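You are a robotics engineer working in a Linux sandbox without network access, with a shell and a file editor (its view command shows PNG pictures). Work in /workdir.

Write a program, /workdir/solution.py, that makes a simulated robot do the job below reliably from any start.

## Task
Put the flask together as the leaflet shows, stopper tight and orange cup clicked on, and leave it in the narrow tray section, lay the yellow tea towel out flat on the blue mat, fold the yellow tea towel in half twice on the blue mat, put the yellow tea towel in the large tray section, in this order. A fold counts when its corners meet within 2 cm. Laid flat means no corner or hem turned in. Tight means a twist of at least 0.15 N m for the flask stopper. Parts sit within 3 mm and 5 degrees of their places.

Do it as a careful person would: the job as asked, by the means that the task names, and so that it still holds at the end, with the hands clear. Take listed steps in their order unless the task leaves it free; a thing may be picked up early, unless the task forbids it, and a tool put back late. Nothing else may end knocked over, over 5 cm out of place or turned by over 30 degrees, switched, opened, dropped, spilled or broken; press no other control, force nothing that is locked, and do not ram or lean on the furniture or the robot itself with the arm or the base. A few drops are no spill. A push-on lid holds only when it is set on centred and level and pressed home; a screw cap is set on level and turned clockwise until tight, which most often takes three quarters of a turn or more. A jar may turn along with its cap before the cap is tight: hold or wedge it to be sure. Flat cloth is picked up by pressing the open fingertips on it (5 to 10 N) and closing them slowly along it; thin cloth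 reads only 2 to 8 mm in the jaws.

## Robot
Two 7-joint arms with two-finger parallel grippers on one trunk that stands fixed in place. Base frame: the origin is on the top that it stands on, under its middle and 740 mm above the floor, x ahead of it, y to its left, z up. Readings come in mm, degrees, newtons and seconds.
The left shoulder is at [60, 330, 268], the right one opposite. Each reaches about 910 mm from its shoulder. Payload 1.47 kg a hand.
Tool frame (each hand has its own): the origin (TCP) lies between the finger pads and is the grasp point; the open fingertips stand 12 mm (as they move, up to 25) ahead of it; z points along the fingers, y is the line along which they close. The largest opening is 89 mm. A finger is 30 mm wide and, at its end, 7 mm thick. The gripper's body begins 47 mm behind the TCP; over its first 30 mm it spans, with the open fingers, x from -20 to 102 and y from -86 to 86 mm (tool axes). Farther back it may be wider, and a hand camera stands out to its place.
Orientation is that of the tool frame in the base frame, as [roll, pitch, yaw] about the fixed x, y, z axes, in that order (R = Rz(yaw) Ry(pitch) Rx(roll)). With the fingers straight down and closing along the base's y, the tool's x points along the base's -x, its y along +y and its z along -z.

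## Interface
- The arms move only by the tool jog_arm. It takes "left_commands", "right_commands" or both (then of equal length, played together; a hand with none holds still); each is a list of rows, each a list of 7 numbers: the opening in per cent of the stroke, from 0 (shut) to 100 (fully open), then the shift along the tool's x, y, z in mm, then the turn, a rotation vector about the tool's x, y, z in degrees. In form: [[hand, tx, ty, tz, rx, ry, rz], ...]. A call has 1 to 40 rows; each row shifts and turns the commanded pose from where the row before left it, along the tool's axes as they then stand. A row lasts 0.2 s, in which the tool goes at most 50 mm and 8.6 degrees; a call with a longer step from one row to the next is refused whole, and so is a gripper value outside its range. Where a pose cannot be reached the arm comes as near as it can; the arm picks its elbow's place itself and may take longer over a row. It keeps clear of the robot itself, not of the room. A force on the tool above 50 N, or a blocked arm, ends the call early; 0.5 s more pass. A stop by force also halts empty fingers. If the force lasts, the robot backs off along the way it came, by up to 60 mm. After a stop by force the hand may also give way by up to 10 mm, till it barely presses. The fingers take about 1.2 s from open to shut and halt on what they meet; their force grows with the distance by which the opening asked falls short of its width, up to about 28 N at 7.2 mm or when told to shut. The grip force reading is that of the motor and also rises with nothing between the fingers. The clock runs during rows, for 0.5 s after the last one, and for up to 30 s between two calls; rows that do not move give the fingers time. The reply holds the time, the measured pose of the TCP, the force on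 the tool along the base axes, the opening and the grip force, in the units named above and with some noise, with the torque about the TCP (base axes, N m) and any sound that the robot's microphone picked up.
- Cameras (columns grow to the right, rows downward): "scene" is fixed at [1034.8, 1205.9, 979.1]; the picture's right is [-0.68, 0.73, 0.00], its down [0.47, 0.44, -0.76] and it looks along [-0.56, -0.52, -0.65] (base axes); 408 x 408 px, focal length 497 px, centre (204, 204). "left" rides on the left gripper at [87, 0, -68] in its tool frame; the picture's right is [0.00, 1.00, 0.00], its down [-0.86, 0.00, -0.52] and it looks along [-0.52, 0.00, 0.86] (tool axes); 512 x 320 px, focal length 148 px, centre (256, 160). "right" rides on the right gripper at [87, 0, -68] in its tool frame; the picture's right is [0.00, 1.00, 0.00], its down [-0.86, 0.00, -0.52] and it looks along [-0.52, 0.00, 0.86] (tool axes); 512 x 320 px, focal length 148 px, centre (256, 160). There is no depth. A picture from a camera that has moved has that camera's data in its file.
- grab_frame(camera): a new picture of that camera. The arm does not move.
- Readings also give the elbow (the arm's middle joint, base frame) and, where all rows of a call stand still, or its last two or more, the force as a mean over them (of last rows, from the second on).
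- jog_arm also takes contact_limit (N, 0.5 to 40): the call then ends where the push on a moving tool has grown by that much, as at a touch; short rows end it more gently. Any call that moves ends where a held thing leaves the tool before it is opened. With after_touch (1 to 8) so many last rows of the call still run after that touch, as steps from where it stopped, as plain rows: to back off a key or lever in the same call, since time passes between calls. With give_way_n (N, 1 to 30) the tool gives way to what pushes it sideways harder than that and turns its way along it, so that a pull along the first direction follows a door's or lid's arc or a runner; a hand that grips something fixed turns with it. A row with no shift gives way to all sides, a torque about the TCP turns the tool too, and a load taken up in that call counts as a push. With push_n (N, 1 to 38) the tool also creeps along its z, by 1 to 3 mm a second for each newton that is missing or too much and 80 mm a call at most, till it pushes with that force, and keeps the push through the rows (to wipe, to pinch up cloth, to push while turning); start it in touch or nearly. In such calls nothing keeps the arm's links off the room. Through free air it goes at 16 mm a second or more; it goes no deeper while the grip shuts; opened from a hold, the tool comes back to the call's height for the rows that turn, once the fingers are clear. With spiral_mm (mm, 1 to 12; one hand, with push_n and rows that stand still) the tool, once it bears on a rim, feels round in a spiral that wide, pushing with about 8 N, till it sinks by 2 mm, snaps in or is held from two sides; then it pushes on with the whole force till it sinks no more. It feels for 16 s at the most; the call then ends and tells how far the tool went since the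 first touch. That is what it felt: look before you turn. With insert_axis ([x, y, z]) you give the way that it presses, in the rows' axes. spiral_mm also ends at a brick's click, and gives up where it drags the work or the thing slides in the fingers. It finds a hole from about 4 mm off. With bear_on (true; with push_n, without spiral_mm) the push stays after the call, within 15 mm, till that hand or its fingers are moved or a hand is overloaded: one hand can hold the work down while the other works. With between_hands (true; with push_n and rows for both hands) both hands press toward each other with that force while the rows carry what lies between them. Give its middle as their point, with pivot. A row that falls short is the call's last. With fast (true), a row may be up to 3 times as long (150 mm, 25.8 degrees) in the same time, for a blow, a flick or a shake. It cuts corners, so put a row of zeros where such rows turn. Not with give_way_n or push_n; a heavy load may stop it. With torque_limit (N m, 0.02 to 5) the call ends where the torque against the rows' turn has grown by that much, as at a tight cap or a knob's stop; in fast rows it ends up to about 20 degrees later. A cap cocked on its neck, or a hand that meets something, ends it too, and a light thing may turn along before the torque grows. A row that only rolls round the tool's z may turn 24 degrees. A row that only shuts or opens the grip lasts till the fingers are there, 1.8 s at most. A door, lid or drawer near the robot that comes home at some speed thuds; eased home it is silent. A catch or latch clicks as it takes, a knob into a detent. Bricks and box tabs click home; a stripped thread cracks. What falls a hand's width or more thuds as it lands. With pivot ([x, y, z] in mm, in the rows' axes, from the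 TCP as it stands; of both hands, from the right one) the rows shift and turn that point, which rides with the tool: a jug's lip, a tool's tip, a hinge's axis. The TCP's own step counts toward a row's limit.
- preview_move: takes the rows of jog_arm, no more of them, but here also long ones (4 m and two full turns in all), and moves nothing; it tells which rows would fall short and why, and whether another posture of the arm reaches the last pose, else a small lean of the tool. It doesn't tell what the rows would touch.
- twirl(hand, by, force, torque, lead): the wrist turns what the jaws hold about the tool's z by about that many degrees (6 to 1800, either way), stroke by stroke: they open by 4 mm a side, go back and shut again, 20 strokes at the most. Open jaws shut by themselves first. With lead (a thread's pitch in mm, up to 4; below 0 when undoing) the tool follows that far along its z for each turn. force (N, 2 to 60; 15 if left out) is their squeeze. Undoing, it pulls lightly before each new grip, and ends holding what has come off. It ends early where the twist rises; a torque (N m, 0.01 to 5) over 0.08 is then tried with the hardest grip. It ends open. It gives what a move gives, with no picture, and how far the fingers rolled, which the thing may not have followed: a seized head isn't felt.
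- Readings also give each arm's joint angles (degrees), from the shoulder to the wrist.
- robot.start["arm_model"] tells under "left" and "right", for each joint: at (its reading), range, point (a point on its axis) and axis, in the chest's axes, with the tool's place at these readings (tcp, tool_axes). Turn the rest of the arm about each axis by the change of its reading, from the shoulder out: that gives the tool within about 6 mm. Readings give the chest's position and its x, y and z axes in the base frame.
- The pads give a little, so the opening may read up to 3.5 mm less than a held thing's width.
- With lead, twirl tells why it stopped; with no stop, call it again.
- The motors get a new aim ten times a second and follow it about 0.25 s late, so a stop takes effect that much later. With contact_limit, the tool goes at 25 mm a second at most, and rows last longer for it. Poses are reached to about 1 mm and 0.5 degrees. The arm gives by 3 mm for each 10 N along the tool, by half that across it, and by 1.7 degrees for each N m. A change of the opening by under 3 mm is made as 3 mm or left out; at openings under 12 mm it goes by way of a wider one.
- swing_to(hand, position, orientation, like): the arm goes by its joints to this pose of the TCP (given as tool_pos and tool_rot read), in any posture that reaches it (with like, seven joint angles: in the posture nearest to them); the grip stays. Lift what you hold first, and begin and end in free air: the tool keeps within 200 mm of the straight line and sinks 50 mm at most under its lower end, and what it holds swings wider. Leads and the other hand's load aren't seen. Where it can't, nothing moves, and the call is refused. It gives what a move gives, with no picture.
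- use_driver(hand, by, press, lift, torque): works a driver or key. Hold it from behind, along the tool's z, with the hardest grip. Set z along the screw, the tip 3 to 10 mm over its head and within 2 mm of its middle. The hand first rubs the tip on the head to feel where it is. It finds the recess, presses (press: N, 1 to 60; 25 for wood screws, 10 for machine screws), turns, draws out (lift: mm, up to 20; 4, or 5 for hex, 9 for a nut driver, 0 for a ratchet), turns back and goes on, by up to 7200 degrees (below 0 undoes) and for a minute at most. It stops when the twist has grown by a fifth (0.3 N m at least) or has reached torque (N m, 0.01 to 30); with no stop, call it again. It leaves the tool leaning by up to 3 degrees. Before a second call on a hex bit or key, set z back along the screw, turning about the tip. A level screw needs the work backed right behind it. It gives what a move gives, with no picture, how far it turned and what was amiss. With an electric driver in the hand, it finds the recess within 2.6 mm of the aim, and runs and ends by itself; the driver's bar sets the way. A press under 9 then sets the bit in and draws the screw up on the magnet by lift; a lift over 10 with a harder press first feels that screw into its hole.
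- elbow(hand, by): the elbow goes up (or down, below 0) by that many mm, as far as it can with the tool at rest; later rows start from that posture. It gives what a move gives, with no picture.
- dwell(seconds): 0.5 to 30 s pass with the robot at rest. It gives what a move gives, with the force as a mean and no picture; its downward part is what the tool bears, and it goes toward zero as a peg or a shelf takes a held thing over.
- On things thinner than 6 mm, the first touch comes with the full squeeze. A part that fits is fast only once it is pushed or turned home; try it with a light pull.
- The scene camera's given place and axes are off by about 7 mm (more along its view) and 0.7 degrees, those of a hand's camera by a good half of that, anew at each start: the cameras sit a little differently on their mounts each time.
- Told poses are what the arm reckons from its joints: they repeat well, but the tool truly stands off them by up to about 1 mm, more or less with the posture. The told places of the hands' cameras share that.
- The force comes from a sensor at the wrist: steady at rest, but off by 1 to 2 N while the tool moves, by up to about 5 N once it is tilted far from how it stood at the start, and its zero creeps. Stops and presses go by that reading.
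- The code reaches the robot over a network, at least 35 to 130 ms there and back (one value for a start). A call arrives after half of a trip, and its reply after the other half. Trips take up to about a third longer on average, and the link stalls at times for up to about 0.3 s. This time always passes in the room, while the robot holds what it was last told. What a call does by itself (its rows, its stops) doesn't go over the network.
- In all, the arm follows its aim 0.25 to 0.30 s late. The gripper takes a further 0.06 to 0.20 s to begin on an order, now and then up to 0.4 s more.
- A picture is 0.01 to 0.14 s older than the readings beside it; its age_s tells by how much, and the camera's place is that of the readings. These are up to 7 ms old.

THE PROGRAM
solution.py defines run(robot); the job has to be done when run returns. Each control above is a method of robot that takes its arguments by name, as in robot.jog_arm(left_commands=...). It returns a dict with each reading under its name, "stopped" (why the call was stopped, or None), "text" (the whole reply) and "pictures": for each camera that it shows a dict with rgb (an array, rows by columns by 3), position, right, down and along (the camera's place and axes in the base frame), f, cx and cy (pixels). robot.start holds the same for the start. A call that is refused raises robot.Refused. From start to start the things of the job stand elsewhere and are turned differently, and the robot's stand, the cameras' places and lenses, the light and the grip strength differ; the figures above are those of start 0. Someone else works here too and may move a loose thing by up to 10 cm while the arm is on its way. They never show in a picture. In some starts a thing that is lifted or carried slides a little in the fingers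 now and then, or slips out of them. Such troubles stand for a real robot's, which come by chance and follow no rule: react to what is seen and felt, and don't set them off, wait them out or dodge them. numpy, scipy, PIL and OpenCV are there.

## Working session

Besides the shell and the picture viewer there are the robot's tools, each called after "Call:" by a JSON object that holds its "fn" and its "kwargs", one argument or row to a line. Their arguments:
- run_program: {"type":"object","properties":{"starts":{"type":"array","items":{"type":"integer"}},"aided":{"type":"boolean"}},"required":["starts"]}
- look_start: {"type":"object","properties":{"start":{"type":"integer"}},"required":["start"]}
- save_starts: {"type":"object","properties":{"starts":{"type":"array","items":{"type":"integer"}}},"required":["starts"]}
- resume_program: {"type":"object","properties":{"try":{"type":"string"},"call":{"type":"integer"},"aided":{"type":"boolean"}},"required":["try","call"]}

Start 0 reads:
t: 0.0
left_tool_pos: [351.8, 362.5, 335.0]
left_tool_rot: [-180.0, 0.0, 180.0]
left_force: [0.0, 0.0, 0.0]
left_moment: [0.0, 0.0, 0.0]
left_grip_width: 88.9
left_grasp_force: 0.0
left_joint angles: [71.9, -63.2, -41.5, 127.6, -37.7, 104.7, -141.0]
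left_elbow: [18.1, 572.0, 435.0]
right_tool_pos: [461.7, 34.7, 248.9]
right_tool_rot: [180.0, 0.0, 180.0]
right_force: [0.0, 0.0, 0.0]
right_moment: [0.0, 0.0, 0.0]
right_grip_width: 88.9
right_grasp_force: 0.0
right_joint angles: [34.6, 13.4, 8.6, 96.9, -2.1, 69.8, -136.3]
right_elbow: [152.9, -255.9, 540.9]
chest position: [-0.2, -0.1, 268.1]
chest axes: [[1.0, -0.0002, 0.0], [0.0002, 1.0, 0.0], [0.0, 0.0, 1.0]]
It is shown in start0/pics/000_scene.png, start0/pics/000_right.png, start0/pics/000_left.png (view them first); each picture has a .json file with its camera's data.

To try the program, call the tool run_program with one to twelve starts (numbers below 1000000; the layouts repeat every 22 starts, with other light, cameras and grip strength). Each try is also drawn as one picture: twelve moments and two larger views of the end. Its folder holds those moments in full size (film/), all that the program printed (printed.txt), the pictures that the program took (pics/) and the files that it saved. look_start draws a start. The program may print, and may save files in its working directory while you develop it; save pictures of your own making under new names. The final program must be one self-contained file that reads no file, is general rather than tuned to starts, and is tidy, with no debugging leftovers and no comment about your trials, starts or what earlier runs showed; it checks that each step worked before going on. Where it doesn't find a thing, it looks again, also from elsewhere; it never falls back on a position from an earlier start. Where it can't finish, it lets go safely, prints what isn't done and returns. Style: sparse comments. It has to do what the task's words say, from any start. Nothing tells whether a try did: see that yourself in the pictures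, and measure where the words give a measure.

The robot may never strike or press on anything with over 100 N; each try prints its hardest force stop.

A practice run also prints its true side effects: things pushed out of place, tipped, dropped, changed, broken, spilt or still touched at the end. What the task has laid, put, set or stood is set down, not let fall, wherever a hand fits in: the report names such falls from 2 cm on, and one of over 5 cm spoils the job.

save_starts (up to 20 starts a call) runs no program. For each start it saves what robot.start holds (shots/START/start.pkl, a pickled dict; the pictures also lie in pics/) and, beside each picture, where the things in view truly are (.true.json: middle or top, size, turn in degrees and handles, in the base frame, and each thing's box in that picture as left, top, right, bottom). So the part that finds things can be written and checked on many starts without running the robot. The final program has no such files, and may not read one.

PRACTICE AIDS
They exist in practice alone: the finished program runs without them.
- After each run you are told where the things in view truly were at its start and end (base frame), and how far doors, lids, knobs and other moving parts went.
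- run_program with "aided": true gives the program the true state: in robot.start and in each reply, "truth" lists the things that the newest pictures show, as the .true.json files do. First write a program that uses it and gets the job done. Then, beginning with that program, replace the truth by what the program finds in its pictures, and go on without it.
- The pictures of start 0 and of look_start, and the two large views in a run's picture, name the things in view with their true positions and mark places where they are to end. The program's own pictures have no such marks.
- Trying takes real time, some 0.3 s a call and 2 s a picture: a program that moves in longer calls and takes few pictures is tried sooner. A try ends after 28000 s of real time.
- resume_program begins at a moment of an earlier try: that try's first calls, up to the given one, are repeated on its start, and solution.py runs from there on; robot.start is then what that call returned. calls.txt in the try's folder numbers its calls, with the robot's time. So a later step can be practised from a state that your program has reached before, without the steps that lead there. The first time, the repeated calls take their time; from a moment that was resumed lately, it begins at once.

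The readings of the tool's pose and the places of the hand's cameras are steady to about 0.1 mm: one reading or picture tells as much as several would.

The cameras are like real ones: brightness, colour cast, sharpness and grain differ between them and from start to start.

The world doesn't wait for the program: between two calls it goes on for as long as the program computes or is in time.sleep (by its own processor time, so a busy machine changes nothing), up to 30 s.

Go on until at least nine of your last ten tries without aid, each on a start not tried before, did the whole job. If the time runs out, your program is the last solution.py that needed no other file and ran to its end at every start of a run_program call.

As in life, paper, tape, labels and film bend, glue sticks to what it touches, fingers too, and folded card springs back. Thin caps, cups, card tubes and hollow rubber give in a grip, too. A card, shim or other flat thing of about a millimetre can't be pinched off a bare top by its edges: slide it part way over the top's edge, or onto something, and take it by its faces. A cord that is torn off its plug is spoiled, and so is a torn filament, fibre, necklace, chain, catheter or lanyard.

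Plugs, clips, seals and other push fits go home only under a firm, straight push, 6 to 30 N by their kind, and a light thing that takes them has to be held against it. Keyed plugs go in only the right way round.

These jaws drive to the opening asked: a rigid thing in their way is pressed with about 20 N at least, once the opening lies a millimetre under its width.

```bash
cd /workdir; ls -laR . | head -50; for f in start0/pics/*.json; do echo $f; cat $f; echo; done; nproc; free -g; python3 -c "import numpy, scipy, cv2, PIL; print(numpy.__version__, scipy.__version__, cv2.__version__, PIL.__version__)"; pip list 2>/dev/null | head -50
```

```text
.:
total 16
drwxr-xr-x  4 agent agent 4096 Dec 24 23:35 .
drwxr-xr-x 22 root  root  4096 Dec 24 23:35 ..
drwxr-xr-x  2 agent agent 4096 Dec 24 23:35 pics
drwxr-xr-x  3 agent agent 4096 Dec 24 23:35 start0

./pics:
total 8
drwxr-xr-x 2 agent agent 4096 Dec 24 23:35 .
drwxr-xr-x 4 agent agent 4096 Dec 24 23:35 ..

./start0:
total 12
drwxr-xr-x 3 agent agent 4096 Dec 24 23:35 .
drwxr-xr-x 4 agent agent 4096 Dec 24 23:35 ..
drwxr-xr-x 2 agent agent 4096 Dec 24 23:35 pics

./start0/pics:
total 740
drwxr-xr-x 2 agent agent   4096 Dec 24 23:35 .
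drwxr-xr-x 3 agent agent   4096 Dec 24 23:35 ..
-rw-r--r-- 1 agent agent    192 Jan  1  1970 000_left.json
-rw-r--r-- 1 agent agent 231034 Jan  1  1970 000_left.png
-rw-r--r-- 1 agent agent    193 Jan  1  1970 000_right.json
-rw-r--r-- 1 agent agent 214911 Jan  1  1970 000_right.png
-rw-r--r-- 1 agent agent    197 Jan  1  1970 000_scene.json
-rw-r--r-- 1 agent agent 286497 Jan  1  1970 000_scene.png
start0/pics/000_left.json
{"position": [264.9, 362.2, 402.6], "right": [0.0004, 1.0, -0.0009], "down": [0.8559, 0.0001, 0.5172], "along": [0.5172, -0.001, -0.8559], "f": 148.3, "cx": 256.0, "cy": 160.0, "age_s": 0.019}
start0/pics/000_right.json
{"position": [375.7, 34.0, 316.4], "right": [0.0009, 1.0, -0.0003], "down": [0.8559, -0.0007, 0.5172], "along": [0.5172, -0.0007, -0.8559], "f": 148.3, "cx": 256.0, "cy": 160.0, "age_s": 0.036}
start0/pics/000_scene.json
{"position": [1034.8, 1205.9, 979.1], "right": [-0.6836, 0.7299, 0.0], "down": [0.4708, 0.4409, -0.7641], "along": [-0.5577, -0.5223, -0.6451], "f": 497.4, "cx": 204.0, "cy": 204.0, "age_s": 0.065}
2
               total        used        free      shared  buff/cache   available
Mem:               3           0           3           0           0           3
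Swap:              0           0           0
2.3.5 1.16.1 4.12.0 12.3.0
```

View /workdir/start0/pics/000_scene.png

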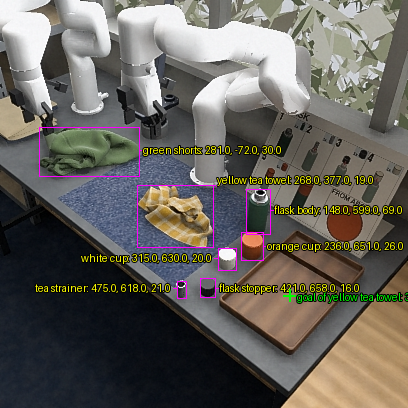

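View /workdir/start0/pics/000_right.png

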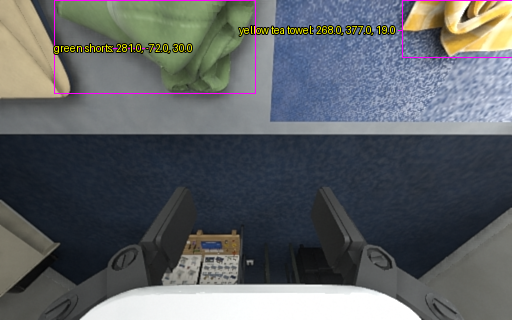

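View /workdir/start0/pics/000_left.png

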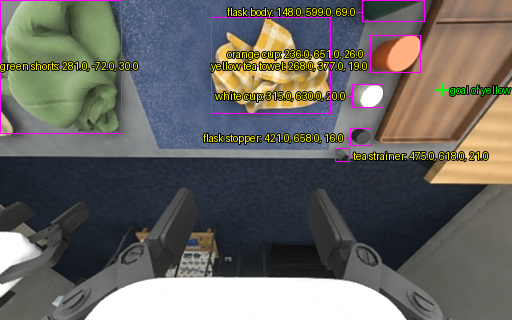

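Call:
{"fn": "save_starts", "kwargs": {
  "starts": [0,1,2,3,4,5,6,7,8,9,10,11,12,13,14,15,16,17,18,19]
}}

```text
shots/0: start.pkl, pics/000_scene.true.json, pics/000_right.true.json, pics/000_left.true.json
shots/1: start.pkl, pics/000_scene.true.json, pics/000_right.true.json, pics/000_left.true.json
shots/2: start.pkl, pics/000_scene.true.json, pics/000_right.true.json, pics/000_left.true.json
shots/3: start.pkl, pics/000_scene.true.json, pics/000_right.true.json, pics/000_left.true.json
shots/4: start.pkl, pics/000_scene.true.json, pics/000_right.true.json, pics/000_left.true.json
shots/5: start.pkl, pics/000_scene.true.json, pics/000_right.true.json, pics/000_left.true.json
shots/6: start.pkl, pics/000_scene.true.json, pics/000_right.true.json, pics/000_left.true.json
shots/7: start.pkl, pics/000_scene.true.json, pics/000_right.true.json, pics/000_left.true.json
shots/8: start.pkl, pics/000_scene.true.json, pics/000_right.true.json, pics/000_left.true.json
shots/9: start.pkl, pics/000_scene.true.json, pics/000_right.true.json, pics/000_left.true.json
shots/10: start.pkl, pics/000_scene.true.json, pics/000_right.true.json, pics/000_left.true.json
shots/11: start.pkl, pics/000_scene.true.json, pics/000_right.true.json, pics/000_left.true.json
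shots/12: start.pkl, pics/000_scene.true.json, pics/000_right.true.json, pics/000_left.true.json
shots/13: start.pkl, pics/000_scene.true.json, pics/000_right.true.json, pics/000_left.true.json
shots/14: start.pkl, pics/000_scene.true.json, pics/000_right.true.json, pics/000_left.true.json
shots/15: start.pkl, pics/000_scene.true.json, pics/000_right.true.json, pics/000_left.true.json
shots/16: start.pkl, pics/000_scene.true.json, pics/000_right.true.json, pics/000_left.true.json
shots/17: start.pkl, pics/000_scene.true.json, pics/000_right.true.json, pics/000_left.true.json
shots/18: start.pkl, pics/000_scene.true.json, pics/000_right.true.json, pics/000_left.true.json
shots/19: start.pkl, pics/000_scene.true.json, pics/000_right.true.json, pics/000_left.true.json
```

Call:
{"fn": "look_start", "kwargs": {
  "start": 1
}}

```text
t: 0.0
left_tool_pos: [68.7, 730.5, 277.5]
left_tool_rot: [-180.0, 0.0, -180.0]
left_force: [0.0, 0.0, 0.0]
left_moment: [0.0, 0.0, 0.0]
left_grip_width: 88.7
left_grasp_force: 0.1
left_joint angles: [-85.9, -14.9, -2.6, 124.2, -0.7, 70.6, 91.8]
left_elbow: [55.9, 306.0, 565.2]
right_tool_pos: [386.6, 61.9, 308.1]
right_tool_rot: [-180.0, 0.0, -180.0]
right_force: [0.0, 0.0, 0.0]
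right_moment: [0.0, 0.0, 0.0]
right_grip_width: 88.7
right_grasp_force: 0.1
right_joint angles: [43.8, 6.1, 6.8, 96.5, -0.7, 77.4, -129.3]
right_elbow: [115.9, -268.0, 554.1]
chest position: [0.0, -0.1, 268.2]
chest axes: [[1.0, 0.0, 0.0], [0.0, 1.0, 0.0], [0.0, 0.0, 1.0]]
pictures: runs/002_start1/pics/000_scene.png, runs/002_start1/pics/000_right.png, runs/002_start1/pics/000_left.png
```

```bash
cd /workdir; ls shots/0 shots/0/pics; for c in scene left right; do cat shots/0/pics/000_$c.true.json; echo; done; python3 -c "
import pickle
s=pickle.load(open('shots/0/start.pkl','rb'))
for k,v in s.items():
    if k=='pictures':
        for c,p in v.items(): print(c,{a:(b if a!='rgb' else b.shape) for a,b in p.items()})
    else: print(k,repr(v))
"
```

```text
shots/0:
pics
start.pkl

shots/0/pics:
000_left.json
000_left.png
000_left.true.json
000_right.json
000_right.png
000_right.true.json
000_scene.json
000_scene.png
000_scene.true.json
{"time_s": 0.0, "things": [{"name": "narrow tray section", "top": [136.0, 811.0, 6.0], "size": [208.0, 78.0], "yaw": 91.0}, {"name": "flask body", "centre": [148.0, 599.0, 69.0], "size": [58.0, 58.0, 136.0], "yaw": 172.0, "tilt": 1, "foot_top_z": [0.0, 138.0], "box": [246, 189, 270, 234]}, {"name": "tea strainer", "centre": [475.0, 618.0, 21.0], "size": [22.0, 22.0, 42.0], "yaw": 49.0, "tilt": 0, "foot_top_z": [0.0, 42.0], "box": [177, 281, 186, 298]}, {"name": "white cup", "centre": [315.0, 630.0, 20.0], "size": [47.0, 46.0, 40.0], "yaw": 86.0, "tilt": 0, "foot_top_z": [0.0, 40.0], "box": [218, 248, 236, 270]}, {"name": "flask stopper", "centre": [421.0, 658.0, 16.0], "size": [39.0, 38.0, 31.0], "yaw": 103.0, "tilt": 0, "foot_top_z": [0.0, 31.0], "box": [200, 278, 215, 297]}, {"name": "orange cup", "centre": [236.0, 651.0, 26.0], "size":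 [58.0, 57.0, 52.0], "yaw": 92.0, "tilt": 0, "foot_top_z": [0.0, 52.0], "box": [241, 232, 263, 260]}, {"name": "yellow tea towel", "centre": [268.0, 377.0, 19.0], "corners": [[335.0, 511.0, 4.0], [307.0, 548.0, 2.0], [201.0, 308.0, 32.0], [321.0, 271.0, 2.0]], "top_z": 52.0, "own_corners": [[317.0, 342.0, 2.0], [230.0, 299.0, 2.0], [272.0, 347.0, 39.0], [307.0, 548.0, 2.0]], "lies_open": 0.26, "box": [137, 185, 213, 247]}, {"name": "blue mat", "top": [267.0, 327.0, 1.0], "size": [510.0, 400.0], "yaw": 90.0}, {"name": "large tray section", "top": [305.0, 814.0, 6.0], "size": [208.0, 248.0], "yaw": 91.0}, {"name": "green shorts", "centre": [281.0, -72.0, 30.0], "corners": [[412.0, -33.0, 12.0], [156.0, 83.0, 4.0], [125.0, 32.0, 20.0], [290.0, -248.0, 21.0]], "top_z": 101.0, "own_corners": [[232.0, -30.0, 1.0], [252.0, -138.0, 1.0], [270.0, -158.0, 35.0], [178.0, -68.0, 2.0]], "lies_open": 0.23, "neck": [308.0, -154.0, 49.0], "box": [39, 127, 139, 176]}]}
{"time_s": 0.0, "things": [{"name": "narrow tray section", "top": [136.0, 811.0, 6.0], "size": [208.0, 78.0], "yaw": 91.0}, {"name": "flask body", "centre": [148.0, 599.0, 69.0], "size": [58.0, 58.0, 136.0], "yaw": 172.0, "tilt": 1, "foot_top_z": [0.0, 138.0], "box": [362, 0, 424, 21]}, {"name": "tea strainer", "centre": [475.0, 618.0, 21.0], "size": [22.0, 22.0, 42.0], "yaw": 49.0, "tilt": 0, "foot_top_z": [0.0, 42.0], "box": [335, 148, 349, 161]}, {"name": "white cup", "centre": [315.0, 630.0, 20.0], "size": [47.0, 46.0, 40.0], "yaw": 86.0, "tilt": 0, "foot_top_z": [0.0, 40.0], "box": [352, 84, 383, 107]}, {"name": "flask stopper", "centre": [421.0, 658.0, 16.0], "size": [39.0, 38.0, 31.0], "yaw": 103.0, "tilt": 0, "foot_top_z": [0.0, 31.0], "box": [350, 128, 371, 145]}, {"name": "orange cup", "centre": [236.0, 651.0, 26.0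], "size": [58.0, 57.0, 52.0], "yaw": 92.0, "tilt": 0, "foot_top_z": [0.0, 52.0], "box": [370, 35, 420, 72]}, {"name": "yellow tea towel", "centre": [268.0, 377.0, 19.0], "corners": [[335.0, 511.0, 4.0], [307.0, 548.0, 2.0], [201.0, 308.0, 32.0], [321.0, 271.0, 2.0]], "top_z": 52.0, "own_corners": [[317.0, 342.0, 2.0], [230.0, 299.0, 2.0], [272.0, 347.0, 39.0], [307.0, 548.0, 2.0]], "lies_open": 0.26, "box": [211, 17, 330, 113]}, {"name": "blue mat", "top": [267.0, 327.0, 1.0], "size": [510.0, 400.0], "yaw": 90.0}, {"name": "large tray section", "top": [305.0, 814.0, 6.0], "size": [208.0, 248.0], "yaw": 91.0}, {"name": "green shorts", "centre": [281.0, -72.0, 30.0], "corners": [[412.0, -33.0, 12.0], [156.0, 83.0, 4.0], [125.0, 32.0, 20.0], [290.0, -248.0, 21.0]], "top_z": 101.0, "own_corners": [[232.0, -30.0, 1.0], [252.0, -138.0, 1.0], [270.0, -158.0, 35.0], [178.0, -68.0, 2.0]], "lies_open": 0.23, "neck": [308.0, -154.0, 49.0], "box": [0, 0, 121, 133]}]}
{"time_s": 0.0, "things": [{"name": "narrow tray section", "top": [136.0, 811.0, 6.0], "size": [208.0, 78.0], "yaw": 91.0}, {"name": "flask body", "centre": [148.0, 599.0, 69.0], "size": [58.0, 58.0, 136.0], "yaw": 172.0, "tilt": 1, "foot_top_z": [0.0, 138.0]}, {"name": "tea strainer", "centre": [475.0, 618.0, 21.0], "size": [22.0, 22.0, 42.0], "yaw": 49.0, "tilt": 0, "foot_top_z": [0.0, 42.0]}, {"name": "white cup", "centre": [315.0, 630.0, 20.0], "size": [47.0, 46.0, 40.0], "yaw": 86.0, "tilt": 0, "foot_top_z": [0.0, 40.0]}, {"name": "flask stopper", "centre": [421.0, 658.0, 16.0], "size": [39.0, 38.0, 31.0], "yaw": 103.0, "tilt": 0, "foot_top_z": [0.0, 31.0]}, {"name": "orange cup", "centre": [236.0, 651.0, 26.0], "size": [58.0, 57.0, 52.0], "yaw": 92.0, "tilt": 0, "foot_top_z": [0.0, 52.0]}, {"name": "yellow tea towel",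 "centre": [268.0, 377.0, 19.0], "corners": [[335.0, 511.0, 4.0], [307.0, 548.0, 2.0], [201.0, 308.0, 32.0], [321.0, 271.0, 2.0]], "top_z": 52.0, "own_corners": [[317.0, 342.0, 2.0], [230.0, 299.0, 2.0], [272.0, 347.0, 39.0], [307.0, 548.0, 2.0]], "lies_open": 0.26, "box": [402, 0, 512, 57]}, {"name": "blue mat", "top": [267.0, 327.0, 1.0], "size": [510.0, 400.0], "yaw": 90.0}, {"name": "large tray section", "top": [305.0, 814.0, 6.0], "size": [208.0, 248.0], "yaw": 91.0}, {"name": "green shorts", "centre": [281.0, -72.0, 30.0], "corners": [[412.0, -33.0, 12.0], [156.0, 83.0, 4.0], [125.0, 32.0, 20.0], [290.0, -248.0, 21.0]], "top_z": 101.0, "own_corners": [[232.0, -30.0, 1.0], [252.0, -138.0, 1.0], [270.0, -158.0, 35.0], [178.0, -68.0, 2.0]], "lies_open": 0.23, "neck": [308.0, -154.0, 49.0], "box": [54, 0, 255, 93]}]}
stopped None
text 't: 0.0\nleft_tool_pos: [351.8, 362.5, 335.0]\nleft_tool_rot: [-180.0, 0.0, 180.0]\nleft_force: [0.0, 0.0, 0.0]\nleft_moment: [0.0, 0.0, 0.0]\nleft_grip_width: 88.9\nleft_grasp_force: 0.0\nleft_joint angles: [71.9, -63.2, -41.5, 127.6, -37.7, 104.7, -141.0]\nleft_elbow: [18.1, 572.0, 435.0]\nright_tool_pos: [461.7, 34.7, 248.9]\nright_tool_rot: [180.0, 0.0, 180.0]\nright_force: [0.0, 0.0, 0.0]\nright_moment: [0.0, 0.0, 0.0]\nright_grip_width: 88.9\nright_grasp_force: 0.0\nright_joint angles: [34.6, 13.4, 8.6, 96.9, -2.1, 69.8, -136.3]\nright_elbow: [152.9, -255.9, 540.9]\nchest position: [-0.2, -0.1, 268.1]\nchest axes: [[1.0, -0.0002, 0.0], [0.0002, 1.0, 0.0], [0.0, 0.0, 1.0]]'
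t 0.0
left_tool_pos [351.8, 362.5, 335.0]
left_tool_rot [-180.0, 0.0, 180.0]
left_force [0.0, 0.0, 0.0]
left_moment [0.0, 0.0, 0.0]
left_grip_width 88.9
left_grasp_force 0.0
left_joint angles [71.9, -63.2, -41.5, 127.6, -37.7, 104.7, -141.0]
left_elbow [18.1, 572.0, 435.0]
right_tool_pos [461.7, 34.7, 248.9]
right_tool_rot [180.0, 0.0, 180.0]
right_force [0.0, 0.0, 0.0]
right_moment [0.0, 0.0, 0.0]
right_grip_width 88.9
right_grasp_force 0.0
right_joint angles [34.6, 13.4, 8.6, 96.9, -2.1, 69.8, -136.3]
right_elbow [152.9, -255.9, 540.9]
chest position [-0.2, -0.1, 268.1]
chest axes [[1.0, -0.0002, 0.0], [0.0002, 1.0, 0.0], [0.0, 0.0, 1.0]]
scene {'position': array([1034.8, 1205.9,  979.1]), 'right': array([-0.6836,  0.7299,  0.    ]), 'down': array([ 0.4708,  0.4409, -0.7641]), 'along': array([-0.5577, -0.5223, -0.6451]), 'f': 497.4, 'cx': 204.0, 'cy': 204.0, 'age_s': 0.065, 'rgb': (408, 408, 3)}
right {'position': array([375.7,  34. , 316.4]), 'right': array([ 9.e-04,  1.e+00, -3.e-04]), 'down': array([ 8.559e-01, -7.000e-04,  5.172e-01]), 'along': array([ 5.172e-01, -7.000e-04, -8.559e-01]), 'f': 148.3, 'cx': 256.0, 'cy': 160.0, 'age_s': 0.036, 'rgb': (320, 512, 3)}
left {'position': array([264.9, 362.2, 402.6]), 'right': array([ 4.e-04,  1.e+00, -9.e-04]), 'down': array([8.559e-01, 1.000e-04, 5.172e-01]), 'along': array([ 0.5172, -0.001 , -0.8559]), 'f': 148.3, 'cx': 256.0, 'cy': 160.0, 'age_s': 0.019, 'rgb': (320, 512, 3)}
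arm_model {'left': {'at': [71.94, -63.15, -41.51, 127.55, -37.68, 104.7, -140.96], 'range': [[-175.0, 175.0], [-116.0, 118.0], [-175.0, 175.0], [-3.0, 181.0], [-175.0, 175.0], [-95.0, 178.0], [-175.0, 175.0]], 'point': [[60.0, 330.0, 0.0], [60.0, 330.0, 0.0], [-21.1, 578.5, 132.4], [17.5, 572.4, 167.4], [292.5, 410.5, 313.9], [292.5, 410.5, 313.9], [351.6, 362.6, 217.0]], 'axis': [[0.0, 0.0, -1.0], [0.9507, 0.31, 0.0], [0.2766, -0.8483, -0.4516], [0.6192, 0.5167, -0.5913], [-0.7512, 0.609, -0.2545], [0.6298, 0.7767, -0.0002], [-0.0004, 0.0006, 1.0]], 'slides': [False, False, False, False, False, False, False], 'tcp': [351.7, 362.5, 67.2], 'tool_axes': [[-1.0, -0.0001, -0.0004], [-0.0001, 1.0, -0.0006], [0.0004, -0.0006, -1.0]]}, 'right': {'at': [34.63, 13.39, 8.59, 96.92, -2.13, 69.82, -136.26], 'range': [[-175.0, 175.0], [-116.0, 118.0], [-175.0, 175.0], [-3.0, 181.0], [-175.0, 175.0], [-95.0, 178.0], [-175.0, 175.0]], 'point': [[60.0, -330.0, 0.0], [60.0, -330.0, 0.0], [115.8, -291.4, 285.1], [152.9, -256.3, 273.0], [406.6, -17.7, 227.8], [406.6, -17.7, 227.8], [461.6, 34.8, 130.8]], 'axis': [[0.0, 0.0, 1.0], [-0.5682, 0.8229, 0.0], [0.1906, 0.1316, 0.9728], [-0.6814, 0.7311, 0.0346], [0.6786, 0.6488, -0.3445], [-0.6911, 0.7227, -0.0002], [0.0006, 0.0002, -1.0]], 'slides': [False, False, False, False, False, False, False], 'tcp': [461.7, 34.9, -19.0], 'tool_axes': [[-1.0, 0.0003, -0.0006], [0.0003, 1.0, 0.0002], [0.0006, 0.0002, -1.0]]}}
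```

Call:
{"fn": "save_starts", "kwargs": {
  "starts": [20,21,22,23,24,25]
}}

```text
shots/20: start.pkl, pics/000_scene.true.json, pics/000_right.true.json, pics/000_left.true.json
shots/21: start.pkl, pics/000_scene.true.json, pics/000_right.true.json, pics/000_left.true.json
shots/22: start.pkl, pics/000_scene.true.json, pics/000_right.true.json, pics/000_left.true.json
shots/23: start.pkl, pics/000_scene.true.json, pics/000_right.true.json, pics/000_left.true.json
shots/24: start.pkl, pics/000_scene.true.json, pics/000_right.true.json, pics/000_left.true.json
shots/25: start.pkl, pics/000_scene.true.json, pics/000_right.true.json, pics/000_left.true.json
```

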